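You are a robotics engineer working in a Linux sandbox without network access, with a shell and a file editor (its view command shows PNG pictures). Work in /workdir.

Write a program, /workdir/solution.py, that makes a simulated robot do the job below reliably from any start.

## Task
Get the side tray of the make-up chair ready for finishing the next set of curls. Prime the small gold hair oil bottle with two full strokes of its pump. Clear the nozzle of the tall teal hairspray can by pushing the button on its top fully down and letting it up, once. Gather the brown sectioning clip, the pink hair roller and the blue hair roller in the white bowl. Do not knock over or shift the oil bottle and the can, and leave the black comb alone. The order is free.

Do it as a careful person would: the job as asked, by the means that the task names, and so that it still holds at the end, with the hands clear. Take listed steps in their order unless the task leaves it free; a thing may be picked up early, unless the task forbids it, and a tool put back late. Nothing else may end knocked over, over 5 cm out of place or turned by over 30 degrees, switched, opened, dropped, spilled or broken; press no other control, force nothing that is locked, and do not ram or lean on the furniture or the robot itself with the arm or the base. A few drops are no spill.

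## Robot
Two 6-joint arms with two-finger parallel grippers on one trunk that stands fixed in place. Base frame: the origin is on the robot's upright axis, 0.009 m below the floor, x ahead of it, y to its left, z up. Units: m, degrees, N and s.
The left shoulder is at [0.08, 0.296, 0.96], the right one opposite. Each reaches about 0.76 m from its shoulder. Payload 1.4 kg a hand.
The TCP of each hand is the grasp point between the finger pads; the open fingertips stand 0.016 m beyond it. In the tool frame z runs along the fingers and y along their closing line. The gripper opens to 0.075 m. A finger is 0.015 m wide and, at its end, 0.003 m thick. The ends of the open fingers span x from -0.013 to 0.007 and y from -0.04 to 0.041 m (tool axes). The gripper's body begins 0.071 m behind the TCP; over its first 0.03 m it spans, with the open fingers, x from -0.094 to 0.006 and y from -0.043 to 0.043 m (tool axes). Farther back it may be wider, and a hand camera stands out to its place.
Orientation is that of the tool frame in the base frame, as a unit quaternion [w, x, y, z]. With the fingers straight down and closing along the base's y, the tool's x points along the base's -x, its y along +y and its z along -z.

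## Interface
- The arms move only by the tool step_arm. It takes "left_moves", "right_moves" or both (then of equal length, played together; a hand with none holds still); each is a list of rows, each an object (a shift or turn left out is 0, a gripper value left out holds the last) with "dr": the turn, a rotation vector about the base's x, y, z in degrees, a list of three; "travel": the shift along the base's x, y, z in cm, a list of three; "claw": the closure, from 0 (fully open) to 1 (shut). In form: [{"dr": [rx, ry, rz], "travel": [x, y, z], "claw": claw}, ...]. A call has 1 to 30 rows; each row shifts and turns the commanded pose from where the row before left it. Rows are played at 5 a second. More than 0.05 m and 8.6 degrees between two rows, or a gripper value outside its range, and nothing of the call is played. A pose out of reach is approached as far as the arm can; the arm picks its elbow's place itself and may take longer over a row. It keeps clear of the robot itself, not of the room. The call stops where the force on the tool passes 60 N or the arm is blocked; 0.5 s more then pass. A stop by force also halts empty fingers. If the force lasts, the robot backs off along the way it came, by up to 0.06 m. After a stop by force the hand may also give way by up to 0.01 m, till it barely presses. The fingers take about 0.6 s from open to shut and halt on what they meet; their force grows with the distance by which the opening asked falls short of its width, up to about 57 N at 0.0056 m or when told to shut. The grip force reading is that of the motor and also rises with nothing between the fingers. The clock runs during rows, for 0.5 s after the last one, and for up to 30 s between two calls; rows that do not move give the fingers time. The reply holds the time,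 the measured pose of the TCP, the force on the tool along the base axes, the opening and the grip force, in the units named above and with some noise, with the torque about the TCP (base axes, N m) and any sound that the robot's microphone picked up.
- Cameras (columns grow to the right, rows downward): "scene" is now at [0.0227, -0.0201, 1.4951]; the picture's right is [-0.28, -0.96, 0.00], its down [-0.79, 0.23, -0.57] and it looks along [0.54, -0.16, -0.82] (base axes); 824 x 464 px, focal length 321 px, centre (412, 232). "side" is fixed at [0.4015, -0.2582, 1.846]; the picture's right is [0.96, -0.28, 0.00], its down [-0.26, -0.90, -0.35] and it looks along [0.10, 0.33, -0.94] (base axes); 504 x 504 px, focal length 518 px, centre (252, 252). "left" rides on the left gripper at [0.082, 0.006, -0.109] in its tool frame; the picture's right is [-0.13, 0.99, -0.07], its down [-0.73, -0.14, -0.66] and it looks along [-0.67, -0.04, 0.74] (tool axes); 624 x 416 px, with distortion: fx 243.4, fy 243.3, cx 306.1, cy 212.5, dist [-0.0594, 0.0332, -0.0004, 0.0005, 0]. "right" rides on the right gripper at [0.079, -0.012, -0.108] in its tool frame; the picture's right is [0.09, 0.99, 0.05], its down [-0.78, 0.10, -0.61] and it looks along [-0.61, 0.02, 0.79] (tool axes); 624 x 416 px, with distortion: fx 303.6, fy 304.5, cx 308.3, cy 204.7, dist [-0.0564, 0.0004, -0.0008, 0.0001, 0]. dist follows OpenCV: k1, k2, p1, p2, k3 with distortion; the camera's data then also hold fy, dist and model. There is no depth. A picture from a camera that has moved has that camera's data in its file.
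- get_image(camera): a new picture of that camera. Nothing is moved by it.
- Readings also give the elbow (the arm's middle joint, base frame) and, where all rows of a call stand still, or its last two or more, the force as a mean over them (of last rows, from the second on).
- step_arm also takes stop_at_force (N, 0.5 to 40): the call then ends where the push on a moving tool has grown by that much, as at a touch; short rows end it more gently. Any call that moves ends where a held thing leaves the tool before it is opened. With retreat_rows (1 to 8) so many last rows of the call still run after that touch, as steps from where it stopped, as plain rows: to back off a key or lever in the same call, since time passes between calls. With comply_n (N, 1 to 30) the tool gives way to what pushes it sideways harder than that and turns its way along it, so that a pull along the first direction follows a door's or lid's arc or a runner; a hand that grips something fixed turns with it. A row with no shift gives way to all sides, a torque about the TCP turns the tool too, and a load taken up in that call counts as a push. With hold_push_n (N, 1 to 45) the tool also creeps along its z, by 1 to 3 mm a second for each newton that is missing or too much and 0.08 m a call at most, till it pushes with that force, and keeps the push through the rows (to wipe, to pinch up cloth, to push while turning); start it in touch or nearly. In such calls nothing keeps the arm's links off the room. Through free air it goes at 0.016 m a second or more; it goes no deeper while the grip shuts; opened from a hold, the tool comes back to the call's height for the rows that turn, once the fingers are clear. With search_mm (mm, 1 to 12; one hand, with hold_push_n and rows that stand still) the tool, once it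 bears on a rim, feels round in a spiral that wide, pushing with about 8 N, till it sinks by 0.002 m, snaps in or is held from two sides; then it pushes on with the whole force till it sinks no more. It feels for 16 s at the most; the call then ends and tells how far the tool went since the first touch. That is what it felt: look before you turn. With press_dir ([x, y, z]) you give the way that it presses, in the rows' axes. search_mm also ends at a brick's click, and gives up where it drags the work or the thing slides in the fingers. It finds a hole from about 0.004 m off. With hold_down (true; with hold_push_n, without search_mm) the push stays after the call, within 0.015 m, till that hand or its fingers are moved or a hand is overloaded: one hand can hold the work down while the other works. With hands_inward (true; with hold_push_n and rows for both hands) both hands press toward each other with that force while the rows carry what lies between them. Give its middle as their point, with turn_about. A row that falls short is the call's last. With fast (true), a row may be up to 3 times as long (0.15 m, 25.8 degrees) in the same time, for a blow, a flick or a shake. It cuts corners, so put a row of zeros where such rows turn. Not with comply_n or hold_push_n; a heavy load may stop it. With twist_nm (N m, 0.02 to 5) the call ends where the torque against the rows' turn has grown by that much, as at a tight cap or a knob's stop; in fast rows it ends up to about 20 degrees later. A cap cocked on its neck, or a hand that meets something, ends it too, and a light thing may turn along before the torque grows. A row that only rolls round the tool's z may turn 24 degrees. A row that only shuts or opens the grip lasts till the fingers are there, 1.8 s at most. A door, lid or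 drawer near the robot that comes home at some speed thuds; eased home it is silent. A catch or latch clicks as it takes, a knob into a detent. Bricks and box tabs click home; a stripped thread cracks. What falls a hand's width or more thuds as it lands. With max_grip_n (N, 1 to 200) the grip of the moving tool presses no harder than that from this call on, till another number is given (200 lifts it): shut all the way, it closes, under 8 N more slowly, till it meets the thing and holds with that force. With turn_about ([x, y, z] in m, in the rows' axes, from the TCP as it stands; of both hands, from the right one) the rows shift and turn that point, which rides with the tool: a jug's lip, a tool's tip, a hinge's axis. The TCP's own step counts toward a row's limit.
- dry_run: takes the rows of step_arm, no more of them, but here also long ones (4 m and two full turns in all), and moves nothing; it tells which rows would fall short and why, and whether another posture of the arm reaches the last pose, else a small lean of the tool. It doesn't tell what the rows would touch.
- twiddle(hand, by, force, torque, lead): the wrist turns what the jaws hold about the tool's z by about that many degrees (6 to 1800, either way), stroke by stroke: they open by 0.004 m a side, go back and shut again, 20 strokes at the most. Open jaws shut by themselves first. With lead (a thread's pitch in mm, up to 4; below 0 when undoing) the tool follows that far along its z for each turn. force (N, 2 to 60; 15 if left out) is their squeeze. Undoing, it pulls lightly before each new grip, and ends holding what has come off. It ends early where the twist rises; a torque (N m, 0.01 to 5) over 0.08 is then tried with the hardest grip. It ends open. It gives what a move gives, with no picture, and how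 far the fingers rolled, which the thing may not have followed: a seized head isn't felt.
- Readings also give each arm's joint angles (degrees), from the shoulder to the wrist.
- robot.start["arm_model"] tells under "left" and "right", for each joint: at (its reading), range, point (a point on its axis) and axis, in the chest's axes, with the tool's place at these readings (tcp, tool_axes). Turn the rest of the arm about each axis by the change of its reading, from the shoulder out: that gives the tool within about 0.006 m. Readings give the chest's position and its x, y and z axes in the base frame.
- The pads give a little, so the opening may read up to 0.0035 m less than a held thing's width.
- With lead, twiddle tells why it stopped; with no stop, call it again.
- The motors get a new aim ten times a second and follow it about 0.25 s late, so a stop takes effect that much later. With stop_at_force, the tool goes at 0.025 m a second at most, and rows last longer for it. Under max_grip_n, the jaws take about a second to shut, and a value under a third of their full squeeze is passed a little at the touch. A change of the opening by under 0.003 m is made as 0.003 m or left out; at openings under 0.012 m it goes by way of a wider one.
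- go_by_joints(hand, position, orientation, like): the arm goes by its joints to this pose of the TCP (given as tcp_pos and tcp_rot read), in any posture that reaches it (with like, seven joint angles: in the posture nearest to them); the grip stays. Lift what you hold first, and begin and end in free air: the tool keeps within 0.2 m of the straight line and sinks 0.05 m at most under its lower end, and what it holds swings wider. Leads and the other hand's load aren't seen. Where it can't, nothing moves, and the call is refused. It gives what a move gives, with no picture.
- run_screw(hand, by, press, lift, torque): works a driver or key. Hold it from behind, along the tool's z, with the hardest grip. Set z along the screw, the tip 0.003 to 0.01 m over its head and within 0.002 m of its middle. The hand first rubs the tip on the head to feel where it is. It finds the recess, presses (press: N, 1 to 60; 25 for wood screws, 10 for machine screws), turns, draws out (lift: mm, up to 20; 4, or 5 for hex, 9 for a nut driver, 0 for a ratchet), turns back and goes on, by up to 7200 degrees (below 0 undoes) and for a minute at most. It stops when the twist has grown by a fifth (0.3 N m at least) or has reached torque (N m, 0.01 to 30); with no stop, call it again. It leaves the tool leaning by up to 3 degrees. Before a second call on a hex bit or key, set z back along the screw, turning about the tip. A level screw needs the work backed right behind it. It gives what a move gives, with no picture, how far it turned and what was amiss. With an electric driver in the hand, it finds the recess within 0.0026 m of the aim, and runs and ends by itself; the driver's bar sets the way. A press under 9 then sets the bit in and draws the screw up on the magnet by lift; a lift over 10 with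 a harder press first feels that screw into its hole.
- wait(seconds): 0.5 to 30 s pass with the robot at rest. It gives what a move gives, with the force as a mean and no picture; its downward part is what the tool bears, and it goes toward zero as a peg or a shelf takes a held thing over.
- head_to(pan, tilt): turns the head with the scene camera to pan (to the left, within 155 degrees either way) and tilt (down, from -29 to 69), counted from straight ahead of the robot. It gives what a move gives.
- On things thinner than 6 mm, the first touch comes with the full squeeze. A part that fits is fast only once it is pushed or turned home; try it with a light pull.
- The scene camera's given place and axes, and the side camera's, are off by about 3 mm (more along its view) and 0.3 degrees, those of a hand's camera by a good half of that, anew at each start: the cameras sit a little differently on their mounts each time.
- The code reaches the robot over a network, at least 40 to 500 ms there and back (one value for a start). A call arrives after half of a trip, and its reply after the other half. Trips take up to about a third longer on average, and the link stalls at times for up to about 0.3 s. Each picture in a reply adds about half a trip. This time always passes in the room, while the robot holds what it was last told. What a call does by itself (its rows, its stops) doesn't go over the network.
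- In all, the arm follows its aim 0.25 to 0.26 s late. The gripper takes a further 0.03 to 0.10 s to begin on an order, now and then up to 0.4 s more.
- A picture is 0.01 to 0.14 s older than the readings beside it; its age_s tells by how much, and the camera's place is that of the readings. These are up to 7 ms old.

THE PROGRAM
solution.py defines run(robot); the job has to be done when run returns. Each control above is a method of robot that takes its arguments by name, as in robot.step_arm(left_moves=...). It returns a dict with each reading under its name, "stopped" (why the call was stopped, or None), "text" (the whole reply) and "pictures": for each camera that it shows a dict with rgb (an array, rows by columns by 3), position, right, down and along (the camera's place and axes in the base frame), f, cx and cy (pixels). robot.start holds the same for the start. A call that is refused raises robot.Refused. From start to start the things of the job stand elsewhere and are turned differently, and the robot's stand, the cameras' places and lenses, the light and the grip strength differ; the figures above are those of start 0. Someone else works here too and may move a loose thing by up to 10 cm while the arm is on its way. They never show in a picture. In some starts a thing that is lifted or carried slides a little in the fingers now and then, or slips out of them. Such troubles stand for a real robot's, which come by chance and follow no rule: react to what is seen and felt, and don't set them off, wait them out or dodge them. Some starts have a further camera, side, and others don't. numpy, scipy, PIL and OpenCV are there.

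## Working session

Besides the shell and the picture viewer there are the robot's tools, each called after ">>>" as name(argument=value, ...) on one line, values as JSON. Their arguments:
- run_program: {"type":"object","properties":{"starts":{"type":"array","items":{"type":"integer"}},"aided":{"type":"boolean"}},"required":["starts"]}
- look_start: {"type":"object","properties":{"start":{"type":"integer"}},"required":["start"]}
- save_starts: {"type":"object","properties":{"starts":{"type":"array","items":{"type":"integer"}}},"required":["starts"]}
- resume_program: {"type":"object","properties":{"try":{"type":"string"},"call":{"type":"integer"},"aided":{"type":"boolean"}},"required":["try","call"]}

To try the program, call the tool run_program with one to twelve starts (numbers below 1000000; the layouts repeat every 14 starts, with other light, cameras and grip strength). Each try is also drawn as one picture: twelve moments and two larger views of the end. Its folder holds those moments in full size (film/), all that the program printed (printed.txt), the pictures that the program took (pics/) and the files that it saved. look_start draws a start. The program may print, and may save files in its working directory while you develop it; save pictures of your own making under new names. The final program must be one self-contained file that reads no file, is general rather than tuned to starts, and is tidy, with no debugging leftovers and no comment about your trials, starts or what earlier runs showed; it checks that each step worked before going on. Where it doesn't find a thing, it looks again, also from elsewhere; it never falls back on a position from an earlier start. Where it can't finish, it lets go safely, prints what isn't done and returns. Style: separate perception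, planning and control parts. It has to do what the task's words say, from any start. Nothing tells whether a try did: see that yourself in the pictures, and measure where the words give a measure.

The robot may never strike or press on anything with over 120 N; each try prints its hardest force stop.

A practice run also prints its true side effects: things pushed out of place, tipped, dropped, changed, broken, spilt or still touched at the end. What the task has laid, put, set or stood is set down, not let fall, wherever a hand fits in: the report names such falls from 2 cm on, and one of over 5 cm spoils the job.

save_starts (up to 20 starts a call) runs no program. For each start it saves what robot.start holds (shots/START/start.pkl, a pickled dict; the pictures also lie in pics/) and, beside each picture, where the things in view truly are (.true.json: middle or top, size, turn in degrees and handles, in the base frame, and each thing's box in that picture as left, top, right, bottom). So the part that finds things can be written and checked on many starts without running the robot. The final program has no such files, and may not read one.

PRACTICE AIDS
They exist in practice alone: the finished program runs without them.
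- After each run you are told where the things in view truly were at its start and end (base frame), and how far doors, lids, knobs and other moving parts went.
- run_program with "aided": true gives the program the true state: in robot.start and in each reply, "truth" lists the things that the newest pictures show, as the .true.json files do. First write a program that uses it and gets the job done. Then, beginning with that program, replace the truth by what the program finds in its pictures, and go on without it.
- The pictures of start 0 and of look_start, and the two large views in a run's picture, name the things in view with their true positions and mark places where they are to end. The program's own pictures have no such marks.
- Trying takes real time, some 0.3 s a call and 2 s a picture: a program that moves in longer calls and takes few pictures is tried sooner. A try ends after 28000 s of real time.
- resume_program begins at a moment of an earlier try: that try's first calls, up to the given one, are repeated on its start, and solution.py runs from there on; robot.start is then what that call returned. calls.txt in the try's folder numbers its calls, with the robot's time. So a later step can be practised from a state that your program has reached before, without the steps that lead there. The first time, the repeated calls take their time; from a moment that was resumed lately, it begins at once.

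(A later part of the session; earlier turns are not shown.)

```bash
cd /workdir && ls && wc -l src/*.py && cat src/00_head.py src/10_shapes.py src/12_arm_model.py
```

```text
build.sh
common.py
dv.sh
e17.py
ed.py
exp
fit0.py
fric.py
kin0.py
lst.py
mkexp.py
mont.py
moves.py
ov.py
pics
pv.sh
runs
shots
sol.py
soldev.py
solution.py
src
start0
t1.py
t10.py
t11.py
t12.py
t13.py
t14.py
t15.py
t16.py
t17.py
t18.py
t2.py
t3.py
t4.py
t5.py
t6.py
t7.py
t8.py
t9.py
trail.py
v
  124 src/00_head.py
  228 src/10_shapes.py
  126 src/12_arm_model.py
  322 src/20_vision.py
  158 src/25_scene.py
  226 src/30_planning.py
  204 src/40_control.py
  297 src/50_task.py
 1685 total
"""Readies the side tray of the make-up chair.

Gives the oil bottle's pump two full strokes, pushes the hairspray button down once and
gathers both hair rollers and the sectioning clip in the bowl.

The parts of this file, in order: geometry, shapes, perception, planning, control, task.
Lengths are in metres and angles in radians, in the base frame unless said otherwise.
"""

import copy
from collections import namedtuple
from dataclasses import dataclass, replace

import cv2
import numpy as np
from scipy.linalg import block_diag
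from scipy.spatial.transform import Rotation

# ======================================================================================
# Geometry
# ======================================================================================

DEG = np.pi / 180
EX, EY, UP = np.eye(3)


def norm(vectors):
    return np.linalg.norm(vectors, axis=-1)


def unit(vectors):
    return vectors / np.maximum(norm(vectors), 1e-12)[..., None]


def dot(a, b):
    return (a * b).sum(-1)


def xyz(x, y, z):
    return np.stack(np.broadcast_arrays(x, y, z), -1).astype(float)


def heading(angle):
    return xyz(np.cos(angle), np.sin(angle), 0)


def bearing(vectors):
    return np.arctan2(vectors[..., 1], vectors[..., 0])


def ramp(value, zero, one):
    return np.clip((value - zero) / (one - zero), 0, 1)


def turn(axis, angle):
    """Rotation matrices about one unit axis, for any array of angles."""
    cross = np.cross(np.eye(3), axis)
    angle = np.asarray(angle, float)[..., None, None]
    return np.eye(3) + np.sin(angle) * cross + (1 - np.cos(angle)) * (cross @ cross)


def inverse(rotations):
    return np.swapaxes(rotations, -1, -2)


def rotate(rotations, vectors):
    return (rotations @ vectors[..., None])[..., 0]


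def rotation_vector(rotations):
    return Rotation.from_matrix(rotations).as_rotvec()


def combinations(*values):
    """One flat array for each argument; together they run through all combinations."""
    return [grid.ravel() for grid in np.meshgrid(*values, indexing="ij")]


def along_lines(corners, spacing):
    """Evenly spaced points on a polyline, and its direction at each."""
    corners = np.asarray(corners, float)
    points, tangents = [], []
    for a, b in zip(corners[:-1], corners[1:]):
        count = max(1, round(norm(b - a) / spacing))
        points.append(a + np.outer((np.arange(count) + 0.5) / count, b - a))
        tangents.append(np.tile(unit(b - a), (count, 1)))
    return np.vstack(points), np.vstack(tangents)


def segment_distance(points, a, b):
    share = np.clip((points - a) @ (b - a) / max((b - a) @ (b - a), 1e-12), 0, 1)
    return norm(points - a - share[..., None] * (b - a))


def box_distance(points, half_size):
    """Signed distance from a box around the origin, in any number of dimensions."""
    excess = np.abs(points) - half_size
    return norm(np.maximum(excess, 0)) + np.minimum(excess.max(-1), 0)


class Pose(namedtuple("Pose", "position rotation")):
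    """The place and the turn of a frame, or an array of many."""

    def to_base(self, points):
        return self.position[..., None, :] + points @ inverse(self.rotation)

    def to_own(self, points):
        return (points - self.position[..., None, :]) @ self.rotation

    def shifted(self, shift):
        return Pose(self.position + shift, self.rotation)

    def carrying(self, other):
        """The pose of something that has the other pose within this frame."""
        return Pose(self.position + rotate(self.rotation, other.position),
                    self.rotation @ other.rotation)

    def inverted(self):
        return Pose(-rotate(inverse(self.rotation), self.position), inverse(self.rotation))

    def pick(self, index):
        return Pose(self.position[index], self.rotation[index])


# ======================================================================================
# Shapes: what the things look like, each in its own frame
# ======================================================================================

Outline = namedtuple("Outline", "points tangents visible")


class Wire:
    """Lines that look the same from everywhere."""

    def __init__(self, points, tangents):
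        self.points, self.tangents = points, tangents

    def outline(self, eye):
        return Outline(self.points, self.tangents, np.ones(len(self.points), bool))

    def hides(self, points, eye):
        return np.zeros(points.shape[:-1], bool)


class Prism(Wire):
    """An anticlockwise polygon, drawn out along z."""

    def __init__(self, corners, height, spacing):
        points, tangents = along_lines([(x, y, 0) for x, y in corners + corners[:1]], spacing)
        super().__init__(np.vstack([points + UP * height / 2, points - UP * height / 2]),
                         np.vstack([tangents, tangents]))

    def outline(self, eye):
        facing = dot(np.cross(self.tangents, UP), unit(eye[..., None, :] - self.points)) > 0.1
        return Outline(self.points, self.tangents, facing | (self.points[:, 2] > 0))


class Turned:
    """A solid of revolution.

    Each row of the profile holds a radius, its place along the axis, the number of outline
    points on that circle, and their number on the wall from there to the next row.
    """

    def __init__(self, profile, axes=np.eye(3)):
        self.radii, self.levels, on_circle, on_wall = np.array(profile).T
        self.axes = axes
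        walls, circles = [], []
        for i, (radius, level) in enumerate(zip(self.radii, self.levels)):
            for k in range(int(on_circle[i])):
                circles.append((radius, level, 2 * np.pi * (k + 0.5) / on_circle[i]))
            for k in range(int(on_wall[i])):
                wider, higher = self.radii[i + 1] - radius, self.levels[i + 1] - level
                share = (k + 0.5) / on_wall[i]
                walls += [(radius + share * wider, level + share * higher, wider / higher, side)
                          for side in (-1, 1)]
        self.walls, self.circles = np.array(walls).T, np.array(circles).T

    def outline(self, eye):
        local = (eye @ self.axes)[..., None, :]
        radius, level, slope, side = self.walls
        cosine = (radius + slope * (local[..., 2] - level)) / norm(local[..., :2])
        out = heading(bearing(local) + side * np.arccos(np.clip(cosine, -1, 1)))
        points = [out * radius[:, None] + np.outer(level, UP)]
        tangents = [out * slope[:, None] + UP]
        radius, level, angle = self.circles
        out = heading(bearing(local) + angle)
        points.append(out * radius[:, None] + np.outer(level, UP))
        tangents.append(np.cross(UP, out))
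        exists = np.concatenate([np.abs(cosine) < 0.99, np.ones(out.shape[:-1], bool)], -1)
        points = np.concatenate(points, -2) @ self.axes.T
        tangents = np.concatenate(tangents, -2) @ self.axes.T
        return Outline(points, tangents, exists & ~self.hides(points, eye))

    def hides(self, points, eye):
        sight = unit(eye[..., None, :] - points) @ self.axes
        points = points @ self.axes
        hidden = np.zeros(sight.shape[:-1], bool)
        for distance in np.geomspace(0.002, 0.25, 20):
            probe = points + distance * sight
            radius = np.interp(probe[..., 2], self.levels, self.radii, 0, 0)
            hidden |= np.hypot(probe[..., 0], probe[..., 1]) < radius - 0.0002
        return hidden


class Vessel(Turned):
    """An upright solid of revolution that is hollow and open at the top."""

    def hides(self, points, eye):
        wall = np.interp(points[..., 2], self.levels, self.radii, 0, 0)
        sight = eye[..., None, :] - points
        at_rim = points + sight * (self.levels[-1] - points[..., 2:]) / sight[..., 2:]
        return np.where(norm(points[..., :2]) < wall - 0.0005,
                        norm(at_rim[..., :2]) > self.radii[-1], super().hides(points, eye))


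@dataclass(frozen=True, eq=False)
class Kind:
    """What is known of a thing before it is seen."""

    name: str
    shape: object
    tint: tuple = None          # its colour, as log(red / green) and log(blue / green)
    tinted: np.ndarray = None   # points that show in that colour; white if there is none
    rods: tuple = ()            # capsules (end, end, radius) that enclose it
    lift: float = 0.0           # height of its frame over what it rests on
    yaws: tuple = (0.0,)        # turns that have to be tried in a search
    width: float = 0.0          # between the fingers
    bright_line: bool = False   # its outline is a bright line instead of an edge


TRAY_HALF = np.array([0.245, 0.130])
TRAY_CORNER = 0.031
TRAY_WALL = 0.0235
TRAY_HEIGHTS = np.arange(0.68, 0.89, 0.02)
# The chair's side next to the tray, as capsules in the tray's frame, and its backrest.
ARMREST = ((-0.165, 0.151, 0.134), (0.205, 0.151, 0.226), 0.024)
BACK_POST = ((-0.271, 0.151, 0.25), (-0.28, 0.151, 0.45), 0.024)
CHAIR_RODS = (ARMREST, BACK_POST,
              ((-0.25, 0.151, 0.15), (-0.165, 0.151, 0.134), 0.022),
              ((-0.26, 0.151, -0.1), (-0.268, 0.151, 0.25), 0.026),
              ((0.205, 0.151, 0.226), (0.268, 0.151, 0.21), 0.022),
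              ((0.272, 0.151, -0.1), (0.272, 0.151, 0.2), 0.022),
              ((-0.25, 0.146, 0.015), (0.25, 0.146, 0.015), 0.012))
BACKREST = ((-0.29, 0.43, 0.35), (0.03, 0.26, 0.12))
# The inside of the bowl, as heights by radius.
BOWL_RADII = np.array([0.0, 0.034, 0.045, 0.053, 0.060, 0.063, 0.065])
BOWL_HEIGHTS = np.array([0.005, 0.005, 0.011, 0.018, 0.031, 0.045, 0.060])


def tray_rim():
    corners = []
    for quarter, signs in enumerate([(1, 1), (-1, 1), (-1, -1), (1, -1)]):
        centre = np.append((TRAY_HALF - TRAY_CORNER) * signs, TRAY_WALL)
        angles = (quarter + np.linspace(0, 1, 7)) * np.pi / 2
        corners.extend(centre + TRAY_CORNER * heading(angles))
    return Wire(*along_lines(corners + corners[:1], 0.009))


def roller(name, radius, tint):
    half = 0.0315
    shape = Turned([(radius, -half, 14, 10), (radius, half, 14, 0)], turn(EY, np.pi / 2))
    tinted = xyz(*combinations(np.linspace(-0.026, 0.026, 5), [-0.6 * radius, 0.6 * radius], [0]))
    rods = (((radius / 2 - half, 0, 0), (half - radius / 2, 0, 0), radius + 0.001),)
    return Kind(name, shape, tint, tinted, rods, lift=radius + 0.001,
                yaws=tuple(np.arange(0, 180, 15) * DEG), width=2 * radius + 0.002)


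def sectioning_clip():
    half = [(-0.0535, -0.0028), (0.019, -0.0065), (0.0525, -0.0135), (0.0535, -0.0105),
            (0.024, -0.004)]
    shape = Prism(half + [(x, -y) for x, y in reversed(half)], 0.012, 0.008)
    plate = along_lines([(-0.05, 0.001, 0.006), (0.019, 0.005, 0.006), (0.052, 0.012, 0.006)],
                        0.008)[0]
    rods = (((-0.048, 0, 0), (0.02, 0, 0), 0.0065), ((0.02, 0, 0), (0.049, 0.008, 0), 0.0065),
            ((0.02, 0, 0), (0.049, -0.008, 0), 0.0065))
    return Kind("brown sectioning clip", shape, (0.12, -0.05),
                np.vstack([plate, plate * (1, -1, 1)]), rods, lift=0.0065,
                yaws=tuple(np.arange(0, 360, 6) * DEG), width=0.011)


TRAY = Kind("tray", tray_rim(), rods=CHAIR_RODS, bright_line=True)
BLUE_ROLLER = roller("blue hair roller", 0.0165, (-0.25, 0.09))
PINK_ROLLER = roller("pink hair roller", 0.0125, (0.25, 0.09))
CLIP = sectioning_clip()
BOWL = Kind("white bowl",
            Vessel([(0.036, 0, 0, 2), (0.056, 0.015, 0, 4), (0.063, 0.03, 0, 4),
                    (0.066, 0.045, 0, 2), (0.068, 0.0595, 44, 0)]),
            tinted=0.05 * heading(np.arange(16) * np.pi / 8) + 0.05 * UP)
CAN = Kind("teal hairspray can",
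           Turned([(0.0274, 0, 16, 16), (0.0274, 0.2, 0, 2), (0.0262, 0.207, 0, 2),
                   (0.0214, 0.215, 0, 2), (0.0155, 0.2214, 0, 0), (0.017, 0.2215, 16, 2),
                   (0.017, 0.227, 16, 0), (0.0095, 0.2271, 0, 5), (0.0087, 0.2458, 12, 0)]),
           (-0.15, 0.0), xyz(0, 0, np.linspace(0.09, 0.2, 12)),
           (((0, 0, 0), (0, 0, 0.2), 0.028), ((0, 0, 0.2), (0, 0, 0.237), 0.011)))
BOTTLE = Kind("gold hair oil bottle",
              Turned([(0.023, 0, 16, 10), (0.0206, 0.0905, 12, 0), (0.0136, 0.094, 14, 6),
                      (0.0136, 0.1165, 20, 0), (0.0079, 0.1166, 0, 6), (0.0077, 0.140, 14, 0)]),
              (0.09, -0.16), xyz(0, 0, np.linspace(0.01, 0.12, 12)),
              (((0, 0, 0), (0, 0, 0.085), 0.024), ((0, 0, 0.09), (0, 0, 0.127), 0.015)))
STANDING = (CAN, BOTTLE, BOWL)
LOOSE = (BLUE_ROLLER, PINK_ROLLER, CLIP)
BULKY = (*STANDING, BLUE_ROLLER, PINK_ROLLER)       # can be told from as far off as the head


@dataclass(frozen=True)
class Plunger:
    """The part on top of a bottle or can that is pushed down."""

    name: str
    kind: Kind
    top: float          # its height at rest
    stroke: float
    strokes: int        # how many the task asks for
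    force_step: float   # N by which the push grows between two looks
    most_force: float

    def top_of(self, thing):
        return thing.position + thing.scale * self.top * UP


PUMP = Plunger("oil pump", BOTTLE, top=0.140, stroke=0.007, strokes=2,
               force_step=7.0, most_force=46.0)
BUTTON = Plunger("hairspray button", CAN, top=0.2458, stroke=0.003, strokes=1,
                 force_step=4.0, most_force=20.0)


@dataclass(frozen=True, eq=False)
class Thing:
    """A kind of thing at a place. Position and yaw may be arrays of many places."""

    kind: Kind
    position: np.ndarray
    yaw: float = 0.0
    scale: float = 1.0

    def to_base(self, points):
        return self.position[..., None, :] + self.scale * points @ inverse(turn(UP, self.yaw))

    def to_own(self, points):
        return rotate(turn(UP, -self.yaw), points - self.position) / self.scale

    def changed(self, change):
        """The thing after a change of x, y, z, yaw and scale."""
        return Thing(self.kind, self.position + change[:3], self.yaw + change[3],
                     self.scale + change[4])

    def rods(self):
        return [(*self.to_base(np.array([a, b])), radius * self.scale)
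                for a, b, radius in self.kind.rods]


# The arm's joints: swing, shoulder, elbow, wrist pitch, wrist yaw, roll. Each turns about its
# axis and carries a link to the next; the last link ends at the TCP.
ARM_BASES = {"left": np.array([0.06, 0.3, 0.96]), "right": np.array([0.06, -0.3, 0.96])}
JOINT_AXES = np.array([UP, EY, EY, EY, EX, UP])
LINKS = np.array([(0.02, 0, 0), (0, 0, 0.264), (-0.06, 0, 0.245), (0, 0, 0.074), (0, 0, 0),
                  (0.044, 0, 0.1663)])
JOINT_LOW = np.array([-120, -80, 36, -82, -80, -112]) * DEG
JOINT_HIGH = np.array([120, 110, 160, 82, 80, 112]) * DEG
JOINT_RESERVE = np.array([5, 5, 12, 5, 5, 5]) * DEG     # beyond these limits, for corrections
STIFFNESS = np.array([80, 80, 80, 10, 10, 10])          # N m per radian that a joint trails its aim
FLEX = 0.056            # the links give by this share of the joints' trail, unseen in the readings
LASTING_TRAIL = 37 * DEG    # a hand that trails by more for longer than a moment counts as blocked
ROBOT_PLATE = ((0.04, 0, 0.86), (0.13, 0.46, 0.035))    # middle and half size


def chain(side, joints):
    """The places of the six joints and the TCP, and the frame that follows each joint."""
    places = [np.broadcast_to(ARM_BASES[side], joints.shape[:-1] + (3,))]
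    frames = [np.eye(3)]
    for i, (axis, link) in enumerate(zip(JOINT_AXES, LINKS)):
        frames.append(frames[-1] @ turn(axis, joints[..., i]))
        places.append(places[-1] + frames[-1] @ link)
    return np.stack(places, -2), np.stack(frames[1:], -3)


def pose_at(side, joints):
    places, frames = chain(side, joints)
    return Pose(places[..., -1, :], frames[..., -1, :, :])


def joints_at(side, pose):
    """The joints for a pose, elbow up. Out of reach, the elbow comes out beyond its limit."""
    wrist = pose.position - pose.rotation @ LINKS[5] - ARM_BASES[side]
    swing = bearing(wrist)
    local = turn(UP, -swing) @ pose.rotation
    pitch = np.arctan2(local[..., 0, 2], local[..., 2, 2]) % (2 * np.pi)
    out = norm(wrist[..., :2]) - LINKS[0, 0] - LINKS[3, 2] * np.sin(pitch)
    up = wrist[..., 2] - LINKS[3, 2] * np.cos(pitch)
    upper, fore = norm(LINKS[1:3])
    cosine = (out ** 2 + up ** 2 - upper ** 2 - fore ** 2) / (2 * upper * fore)
    bend = np.arccos(np.clip(cosine, -1, 1))
    shoulder = np.arctan2(out, up) - np.arctan2(fore * np.sin(bend), upper + fore * np.cos(bend))
    elbow = bend - np.arctan2(LINKS[2, 0], LINKS[2, 2])
    return np.stack([swing, shoulder, elbow, pitch - shoulder - elbow,
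                     -np.arcsin(np.clip(local[..., 1, 2], -1, 1)),
                     np.arctan2(local[..., 1, 0], local[..., 1, 1])], -1)


def levers(side, joints, point):
    """How a point of the tool frame moves with each joint: one row for each joint."""
    places, frames = chain(side, joints)
    place = places[..., -1:, :] + rotate(frames[..., -1:, :, :], point)
    return np.cross(rotate(frames, JOINT_AXES), place - places[..., :-1, :])


def trail_per_newton(side, joints, point):
    """By how much each joint, and the hand, trails its aim when this point pushes down."""
    trail = -levers(side, joints, point)[..., 2] / STIFFNESS
    axes = rotate(chain(side, joints)[1], JOINT_AXES)
    return trail, norm((trail[..., None] * axes).sum(-2))


def tool_rotation(direction, tilt, roll=0.0):
    """Fingers that point down, swung forward by the tilt toward a compass direction."""
    return turn(UP, direction) @ turn(EY, np.pi - tilt) @ turn(UP, roll)


def beads(corners, radius, spacing):
    """Balls along a polyline, as rows of x, y, z and radius."""
    centres = np.vstack([corners[0], along_lines(corners, spacing)[0]])
    return np.column_stack([centres, np.full(len(centres), radius)])


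FULL_OPENING = 0.075
# A finger's parts are given for the one on the tool's +y side, with the gripper shut.
FINGER_END = xyz(*combinations([-0.005, 0.0062], [0, 0.003], [0.016]))
FINGER_BACK = np.array([0.0, 0.0035, 0.015])
FINGER_EDGE = np.array([(0, 0.0294, -0.045), (0.004, 0.0093, -0.0084), (0.0062, 0.003, 0.016),
                        (0.0062, 0, 0.016), (-0.0049, 0, 0.016), (-0.0408, 0, -0.035)])
FINGER_HULL = np.array([(0.007, -0.001, 0.018), (0.007, 0.005, 0.018), (-0.01, -0.001, 0.016),
                        (-0.06, -0.001, -0.05), (-0.06, 0.034, -0.055), (0, 0.033, -0.043),
                        (0, 0.035, -0.075)])
PALM_HULL = xyz(*combinations([-0.05, 0.002], [-0.06, 0.06], [-0.058, -0.12]))
FINGER_BALLS = np.vstack([
    beads([(0.004, 0.001, 0.014), (0.002, 0.007, -0.008), (-0.002, 0.028, -0.046)], 0.0025, 0.008),
    beads([(-0.004, 0.001, 0.013), (-0.038, 0.005, -0.036), (-0.07, 0.008, -0.058)], 0.004, 0.012),
    beads([(-0.022, 0.01, -0.025), (-0.022, 0.024, -0.055)], 0.005, 0.012),
    beads([(-0.005, 0.024, -0.056), (-0.005, 0.024, -0.068), (-0.1, 0.018, -0.07)], 0.009, 0.016)])
PALM_BALLS = np.vstack([
    beads([(-0.006, 0.038, -0.085), (-0.088, 0.036, -0.085), (-0.088, -0.036, -0.085),
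           (-0.006, -0.038, -0.085), (-0.006, 0.038, -0.085)], 0.015, 0.02),
    beads([(-0.044, 0, -0.115), (-0.044, 0, -0.19)], 0.038, 0.03),
    beads([(0.01, 0, -0.118), (0.06, 0, -0.118)], 0.015, 0.025),
    (0.089, 0, -0.118, 0.028)])
LINK_BALLS = {1: beads([(0, 0, 0.264), (0, 0, 0.05)], 0.055, 0.06),
              2: beads([(-0.06, 0, 0), (-0.06, 0, 0.245)], 0.05, 0.05),
              3: beads([(-0.08, 0, 0.065), (-0.06, 0, 0.01), (0, 0, 0), (0, 0, 0.07)], 0.046, 0.04)}
NO_LOAD = np.empty((0, 4))


def both_fingers(rows, opening):
    """A finger's points or balls at this opening, and those of the other finger."""
    one, other = rows.copy(), rows.copy()
    one[:, 1] += opening / 2
    other[:, 1] = -one[:, 1]
    return one, other


def arm_rods(side, joints):
    """A few capsules that enclose an arm, for the other one to keep away from."""
    places, frames = chain(side, joints)
    palm, camera = Pose(places[-1], frames[-1]).to_base(xyz([-0.04, 0.085], 0, [-0.06, -0.118]))
    return [(places[1], places[2], 0.06), (places[2], places[3], 0.08), (places[3], palm, 0.085),
            (palm, camera, 0.035)]


def arm_balls(side, joints, opening, load=NO_LOAD):
    """Centres and radii of balls that stand for the arm, the hand and what it holds."""
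    places, frames = chain(side, joints)
    hand = np.vstack([*both_fingers(FINGER_BALLS, opening), PALM_BALLS, load])
    groups = {**LINK_BALLS, 5: hand + (*LINKS[5], 0)}
    centres = [Pose(places[..., link, :], frames[..., link, :, :]).to_base(balls[:, :3])
               for link, balls in groups.items()]
    return np.concatenate(centres, -2), np.vstack(list(groups.values()))[:, 3]
```

```bash
cd /workdir && cat src/20_vision.py
```

```text
# ======================================================================================
# Perception: outlines of the known shapes are matched to the edges in a picture
# ======================================================================================

EDGE_STEP = 0.07        # change of log brightness per pixel that counts as half an edge
DIRECTIONS = 12
SEEN_SCORE = 0.5        # from this match score on, a thing counts as seen


def sample(image, pixels):
    flat = pixels.reshape(-1, pixels.shape[-2], 2).astype(np.float32)
    values = cv2.remap(image, flat, None, cv2.INTER_LINEAR, borderMode=cv2.BORDER_REPLICATE)
    return values.reshape(pixels.shape[:-1] + image.shape[2:])


def saturate(step):
    return step ** 2 / (step ** 2 + EDGE_STEP ** 2)


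class View:
    """A picture with its camera. Pixels that show the robot are marked as covered."""

    def __init__(self, picture):
        self.rgb = np.asarray(picture["rgb"], np.float32)
        self.eye = np.array(picture["position"], float)
        axes = np.array([picture["right"], picture["down"], picture["along"]], float).T
        self.axes = Rotation.from_matrix(axes).as_matrix()
        self.focal = np.array([picture["f"], picture.get("fy", picture["f"])])
        self.centre = np.array([picture["cx"], picture["cy"]]) - 0.5
        self.distortion = np.array(picture.get("dist", np.zeros(5)), float)
        self.tone = cv2.GaussianBlur(np.log(self.rgb + 30), (0, 0), 0.7)
        colour = np.log(cv2.GaussianBlur(self.rgb, (0, 0), 0.8) + 10)
        self.chroma = np.ascontiguousarray(colour[..., ::2] - colour[..., 1:2])
        self.brightness = colour.mean(-1)
        self.grey, self.dark = np.zeros(2), float(np.median(self.brightness))
        self.covered = np.ones(self.rgb.shape[:2], np.uint8)
        self.covered[3:-3, 3:-3] = 0
        self.edge_maps = {}

    def project(self, points):
        local = (points - self.eye) @ self.axes
        depth = np.maximum(local[..., 2], 1e-4)
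        x, y = np.clip(local[..., 0] / depth, -3, 3), np.clip(local[..., 1] / depth, -3, 3)
        k1, k2, p1, p2, k3 = self.distortion
        square = np.minimum(x * x + y * y, 3)
        gain = 1 + square * (k1 + square * (k2 + square * k3))
        bent = [x * gain + 2 * p1 * x * y + p2 * (square + 2 * x * x),
                y * gain + 2 * p2 * x * y + p1 * (square + 2 * y * y)]
        return np.stack(bent, -1) * self.focal + self.centre

    def project_lines(self, points, ahead):
        """The pixels of points on lines, and the lines' normals in the picture."""
        pixels = self.project(points)
        return pixels, unit(self.project(ahead) - pixels)[..., ::-1] * (1, -1)

    def placed(self, eye, axes):
        """The same picture with its camera thought elsewhere."""
        view = copy.copy(self)
        view.eye, view.axes = eye, axes
        return view

    def without(self, things):
        """The same picture with these things covered."""
        view = copy.copy(self)
        view.covered = self.covered.copy()
        for thing in things:
            view.cover_hull(thing.to_base(thing.kind.shape.outline(thing.to_own(self.eye)).points))
        return view

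    def index(self, pixels):
        rows, columns = self.covered.shape
        whole = np.rint(pixels).astype(int)
        return np.clip(whole[..., 1], 0, rows - 1), np.clip(whole[..., 0], 0, columns - 1)

    def shows(self, pixels):
        return self.covered[self.index(pixels)] == 0

    def cover_hull(self, points):
        cv2.fillConvexPoly(self.covered, cv2.convexHull(self.project(points).astype(np.int32)), 1)

    def cover_balls(self, centres, radii):
        around = unit(xyz(*combinations(*[(-1, 0, 1)] * 3)))
        for centre, radius in zip(centres, radii):
            if (centre - self.eye) @ self.axes[:, 2] > 1.5 * radius:
                self.cover_hull(centre + radius * around)

    def balance(self, tray):
        """Takes the tray's floor as the measure of grey and of dark."""
        x, y = combinations(np.linspace(-0.9, 0.9, 40), np.linspace(-0.85, 0.85, 20))
        pixels = self.project(tray.to_base(xyz(x * TRAY_HALF[0], y * TRAY_HALF[1], 0)))
        pixels = pixels[self.shows(pixels) & (sample(self.rgb, pixels).max(-1) < 225)]
        if len(pixels) > 60:
            self.grey = np.median(sample(self.chroma, pixels), 0)
            self.dark = np.percentile(sample(self.brightness, pixels), 30)

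    def tinted(self, pixels, tint):
        """How far these pixels have the tint, from 0 to 1. No tint stands for white."""
        chroma = sample(self.chroma, pixels) - self.grey
        if tint is None:
            light = ramp(sample(self.brightness, pixels) - self.dark, 0.1, 0.5)
            return light * ramp(norm(chroma), 0.35, 0.2)
        tint = np.array(tint)
        strength = ramp(chroma @ tint / (tint @ tint), 0.15, 0.8)
        return strength * ramp(unit(chroma) @ unit(tint), 0.65, 0.88)

    def edge_map(self, slack):
        """For each direction, how clear an edge there is within slack pixels."""
        if slack not in self.edge_maps:
            tone = cv2.GaussianBlur(self.tone, (0, 0), 0.3 + 0.2 * slack)
            across, down = (cv2.Sobel(tone, -1, *order, scale=1 / 8) for order in ((1, 0), (0, 1)))
            xx, xy, yy = dot(across, across), dot(across, down), dot(down, down)
            disc = cv2.getStructuringElement(cv2.MORPH_ELLIPSE, (2 * slack + 1,) * 2)
            clarity = saturate(np.sqrt(xx + yy) * (1 + 0.1 * slack))
            maps = []
            for cos, sin, _ in heading(np.arange(DIRECTIONS) * np.pi / DIRECTIONS).tolist():
                share = (cos * cos * xx + 2 * cos * sin * xy + sin * sin * yy) / (xx + yy + 1e-9)
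                spread = cv2.dilate(clarity * ramp(share, 0.75, 0.95), disc)
                maps.append(cv2.GaussianBlur(spread, (0, 0), 0.3 + 0.4 * slack))
            self.edge_maps[slack] = np.stack(maps, -1)
        return self.edge_maps[slack]

    def edge_at(self, pixels, normals, slack):
        direction = np.rint(bearing(normals) * DIRECTIONS / np.pi).astype(int) % DIRECTIONS
        return self.edge_map(slack)[(*self.index(pixels), direction)]

    def edges_across(self, pixels, normals, reach, bright_line):
        """The edges along each normal: their distances from the pixel and their clarity."""
        steps = np.arange(-reach - 2.5, reach + 2.6, 0.5)
        line = pixels[:, None] + steps[:, None] * normals[:, None]
        beside = normals[:, None, ::-1] * (1, -1)
        tone = sum(sample(self.tone, line + k * beside) for k in (-1, 0, 1)) / 3
        ridge = np.maximum(2 * tone[:, 4:-4] - tone[:, :-8] - tone[:, 8:], 0).mean(-1) / 4
        step = np.where(bright_line[:, None], ridge, norm(tone[:, 5:-3] - tone[:, 3:-5]))
        before, here, after = step[:, :-2], step[:, 1:-1], step[:, 2:]
        peak = (here > before) & (here >= after)
        fraction = peak * (before - after) / np.minimum(before - 2 * here + after, -1e-9)
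        return steps[5:-5] + fraction / 4, peak * saturate(here)


def traced(view, thing, others=()):
    """A thing's outline: its own points, their pixels and normals, and which of them show."""
    points, tangents, visible = thing.kind.shape.outline(thing.to_own(view.eye))
    in_base = thing.to_base(points)
    pixels, normals = view.project_lines(in_base, thing.to_base(points + 1e-4 * tangents))
    shown = visible & view.shows(pixels) & ~screened(view, in_base, thing, others)
    return points, pixels, normals, np.broadcast_to(visible, shown.shape), shown


def screened(view, points, thing, others):
    """Which points of a thing lie behind other things."""
    hidden = np.zeros(points.shape[:-1], bool)
    for other in others:
        if other.kind is not thing.kind:
            hidden |= other.kind.shape.hides(other.to_own(points), other.to_own(view.eye))
    return hidden


def edge_score(view, thing, others=(), slack=1):
    """How much of the outline lies on edges, and the share of it that is in view."""
    _, pixels, normals, visible, shown = traced(view, thing, others)
    found = (view.edge_at(pixels, normals, slack) * shown).sum(-1)
    count, full = shown.sum(-1), visible.sum(-1)
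    return found / np.maximum(count, 0.5 * full), count / full


def tint_score(view, thing, others=()):
    points = thing.to_base(thing.kind.tinted)
    pixels = view.project(points)
    shown = view.shows(pixels) & ~screened(view, points, thing, others)
    found = (view.tinted(pixels, thing.kind.tint) * shown).sum(-1)
    return found / np.maximum(shown.sum(-1), 0.4 * shown.shape[-1])


def match_score(view, thing, others=(), slack=1):
    edges = edge_score(view, thing, others, slack)[0]
    return edges ** 0.65 * (0.1 + 0.9 * tint_score(view, thing, others)) ** 0.35


Fit = namedtuple("Fit", "values covariance support")


def fit_outlines(arrange, covariance, widths, first=None, others=()):
    """Finds the values for which the outlines lie best on the picture's edges.

    arrange(values) gives the view and the things for some values, which are expected
    around zero with the given covariance. Edges attract over the given widths in turn.
    """
    root = np.linalg.cholesky(covariance)
    identity = np.eye(len(root))
    state = np.zeros(len(root)) if first is None else np.linalg.solve(root, first)
    information, support = identity, 0.0
    for width in widths:
        view, things = arrange(root @ state)
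        traces = [traced(view, thing, [*things, *others]) for thing in things]
        own = [points[shown] for points, _, _, _, shown in traces]
        normals = np.vstack([normals[shown] for _, _, normals, _, shown in traces])
        if len(normals) < 8:
            break

        def pixels_for(trial):
            moved_view, moved = arrange(root @ trial)
            return moved_view.project(np.vstack([t.to_base(p) for t, p in zip(moved, own)]))

        pixels = pixels_for(state)
        slopes = np.stack([dot(pixels_for(state + 0.01 * e) - pixels, normals) / 0.01
                           for e in identity], 1)
        lines = np.repeat([thing.kind.bright_line for thing in things], [len(p) for p in own])
        distances, clarity = view.edges_across(pixels, normals, int(3 * width + 2), lines)
        step = np.zeros(len(state))
        for _ in range(8):
            pull = clarity * np.exp(-0.5 * ((distances - (slopes @ step)[:, None]) / width) ** 2)
            total = pull.sum(1)
            goal = dot(pull, distances) / (total + 1e-9)
            trust = total / (total + 0.15) / (2 * width ** 2)
            information = slopes.T @ (slopes * trust[:, None]) + identity
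            step = np.linalg.solve(information, slopes.T @ (trust * goal) - state)
        state = state + step
        support = np.minimum(total, 1).sum() - 0.5 * state @ state
    return Fit(root @ state, root @ np.linalg.inv(information) @ root.T, support)


def spread(*deviations):
    return np.diag(np.square(deviations))


def refine(view, thing, others=(), height_doubt=1e-5):
    """The thing moved so that its outline fits the picture closely."""
    fit = fit_outlines(lambda change: (view, [thing.changed(change)]),
                       spread(0.006, 0.006, height_doubt, 0.15, 1e-5), (2, 1.4, 1, 0.8),
                       others=others)
    return thing.changed(fit.values)


def distinct_best(scores, places, apart, count):
    """Indices of the highest scores whose places lie at least so far apart."""
    scores, chosen = scores.astype(float), []
    while len(chosen) < count and np.isfinite(scores).any():
        chosen.append(int(scores.argmax()))
        scores[norm(places - places[chosen[-1]]) < apart] = -np.inf
    return chosen


def free_places(kind, tray, others):
    """The places on the tray, and in the bowl, where a thing of this kind could be."""
    x, y = combinations(*(np.arange(0.01 - half, half - 0.008, 0.005) for half in TRAY_HALF))
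    places = tray.to_base(xyz(x, y, kind.lift))
    for other in others:
        if other.kind is BOWL:
            radii = norm((places - other.position)[:, :2])
            inside = places[(radii < 0.035) & (kind in LOOSE)]
            places = np.vstack([places[radii > 0.055], inside + 0.008 * UP, inside + 0.025 * UP])
    for a, b, radius in (rod for other in others for rod in other.rods()):
        places = places[segment_distance(places, a, b) > radius]
    return places


def search_tray(view, kind, tray, others):
    """Tries every free place; gives the best match for a kind and its score."""
    places = free_places(kind, tray, others)
    slack = int(np.clip(round(0.0025 * view.focal[0] / (view.eye[2] - tray.position[2])), 1, 4))
    index, yaws = combinations(np.arange(len(places)), kind.yaws)
    places, rest = places[index], view.without([t for t in others if t.kind is not BOWL])
    batches = np.array_split(np.arange(len(index)), len(index) // 5000 + 1)
    scores = np.concatenate([match_score(rest, Thing(kind, places[b], yaws[b]), slack=slack)
                             for b in batches])
    poses = np.hstack([places, 0.02 * heading(yaws)])
    raised = places[:, 2] > tray.position[2] + kind.lift + 0.002
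    found = [refine(view, Thing(kind, places[i], yaws[i]), others, 0.006 if raised[i] else 1e-5)
             for i in distinct_best(scores, poses, 0.009, 8)]
    scores = [match_score(view, thing, others) for thing in found]
    return found[int(np.argmax(scores))], max(scores)


def rim_candidates(view):
    """Places where bright lines, seen as from above, run like the tray's rim."""
    cell, corner, size = 0.005, np.array([-0.1, -0.9]), 115
    light = view.tone.mean(-1)
    lines = saturate(np.maximum(light - cv2.GaussianBlur(light, (0, 0), 2), 0) / 2)
    x, y = np.meshgrid(corner[0] + np.arange(520) * cell / 2, corner[1] + np.arange(720) * cell / 2)
    yaws = np.arange(0, 180, 2) * DEG
    stencils = np.zeros((len(yaws), size, size), np.float32)
    for stencil, yaw in zip(stencils, yaws):
        rim = (TRAY.shape.points @ turn(UP, yaw).T)[:, :2] / cell + size // 2
        cv2.polylines(stencil, [np.rint(rim).astype(np.int32)], True, 1)
        stencil /= stencil.sum()
    found = []
    for height in TRAY_HEIGHTS:
        pixels = view.project(xyz(x, y, height + TRAY_WALL))
        plan = cv2.GaussianBlur(sample(lines, pixels) * view.shows(pixels), (0, 0), 1.5)[::2, ::2]
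        plan = plan - cv2.GaussianBlur(plan, (0, 0), 3)
        for stencil, yaw in zip(stencils, yaws):
            _, score, _, at = cv2.minMaxLoc(cv2.matchTemplate(plan, stencil, cv2.TM_CCORR))
            found.append((score, *(corner + (np.array(at) + size // 2) * cell), height, yaw))
    found = np.array(found)
    return [Thing(TRAY, found[i, 1:4], found[i, 4])
            for i in distinct_best(found[:, 0], found[:, 1:4], 0.015, 5)]


def chair_score(view, tray):
    """How well the chair's armrest and back post show where this tray implies them."""
    scores = []
    for a, b, radius in tray.rods()[:2]:
        points, tangents = along_lines([a, b], 0.01)
        for side in (-radius, radius):
            edge = points + side * unit(np.cross(tangents, view.eye - points))
            scores.append(view.edge_at(*view.project_lines(edge, edge + 1e-4 * tangents), 3).mean())
    return np.mean(scores)


def find_tray(view):
    """The tray, with its y axis toward the chair, or None."""
    doubt = spread(0.02, 0.02, 0.02, 0.05, 1e-5)
    fits = [(fit_outlines(lambda change: (view, [guess.changed(change)]), doubt,
                          (2.5, 1.8, 1.2, 0.8, 0.6)), guess) for guess in rim_candidates(view)]
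    fit, guess = max(fits, key=lambda pair: pair[0].support)
    if fit.support < 0.35 * len(TRAY.shape.points):
        return None
    tray = guess.changed(fit.values)
    return max((tray, replace(tray, yaw=tray.yaw - np.pi)),
               key=lambda way: chair_score(view, way) + 0.2 * (way.to_own(view.eye)[1] < 0))
```

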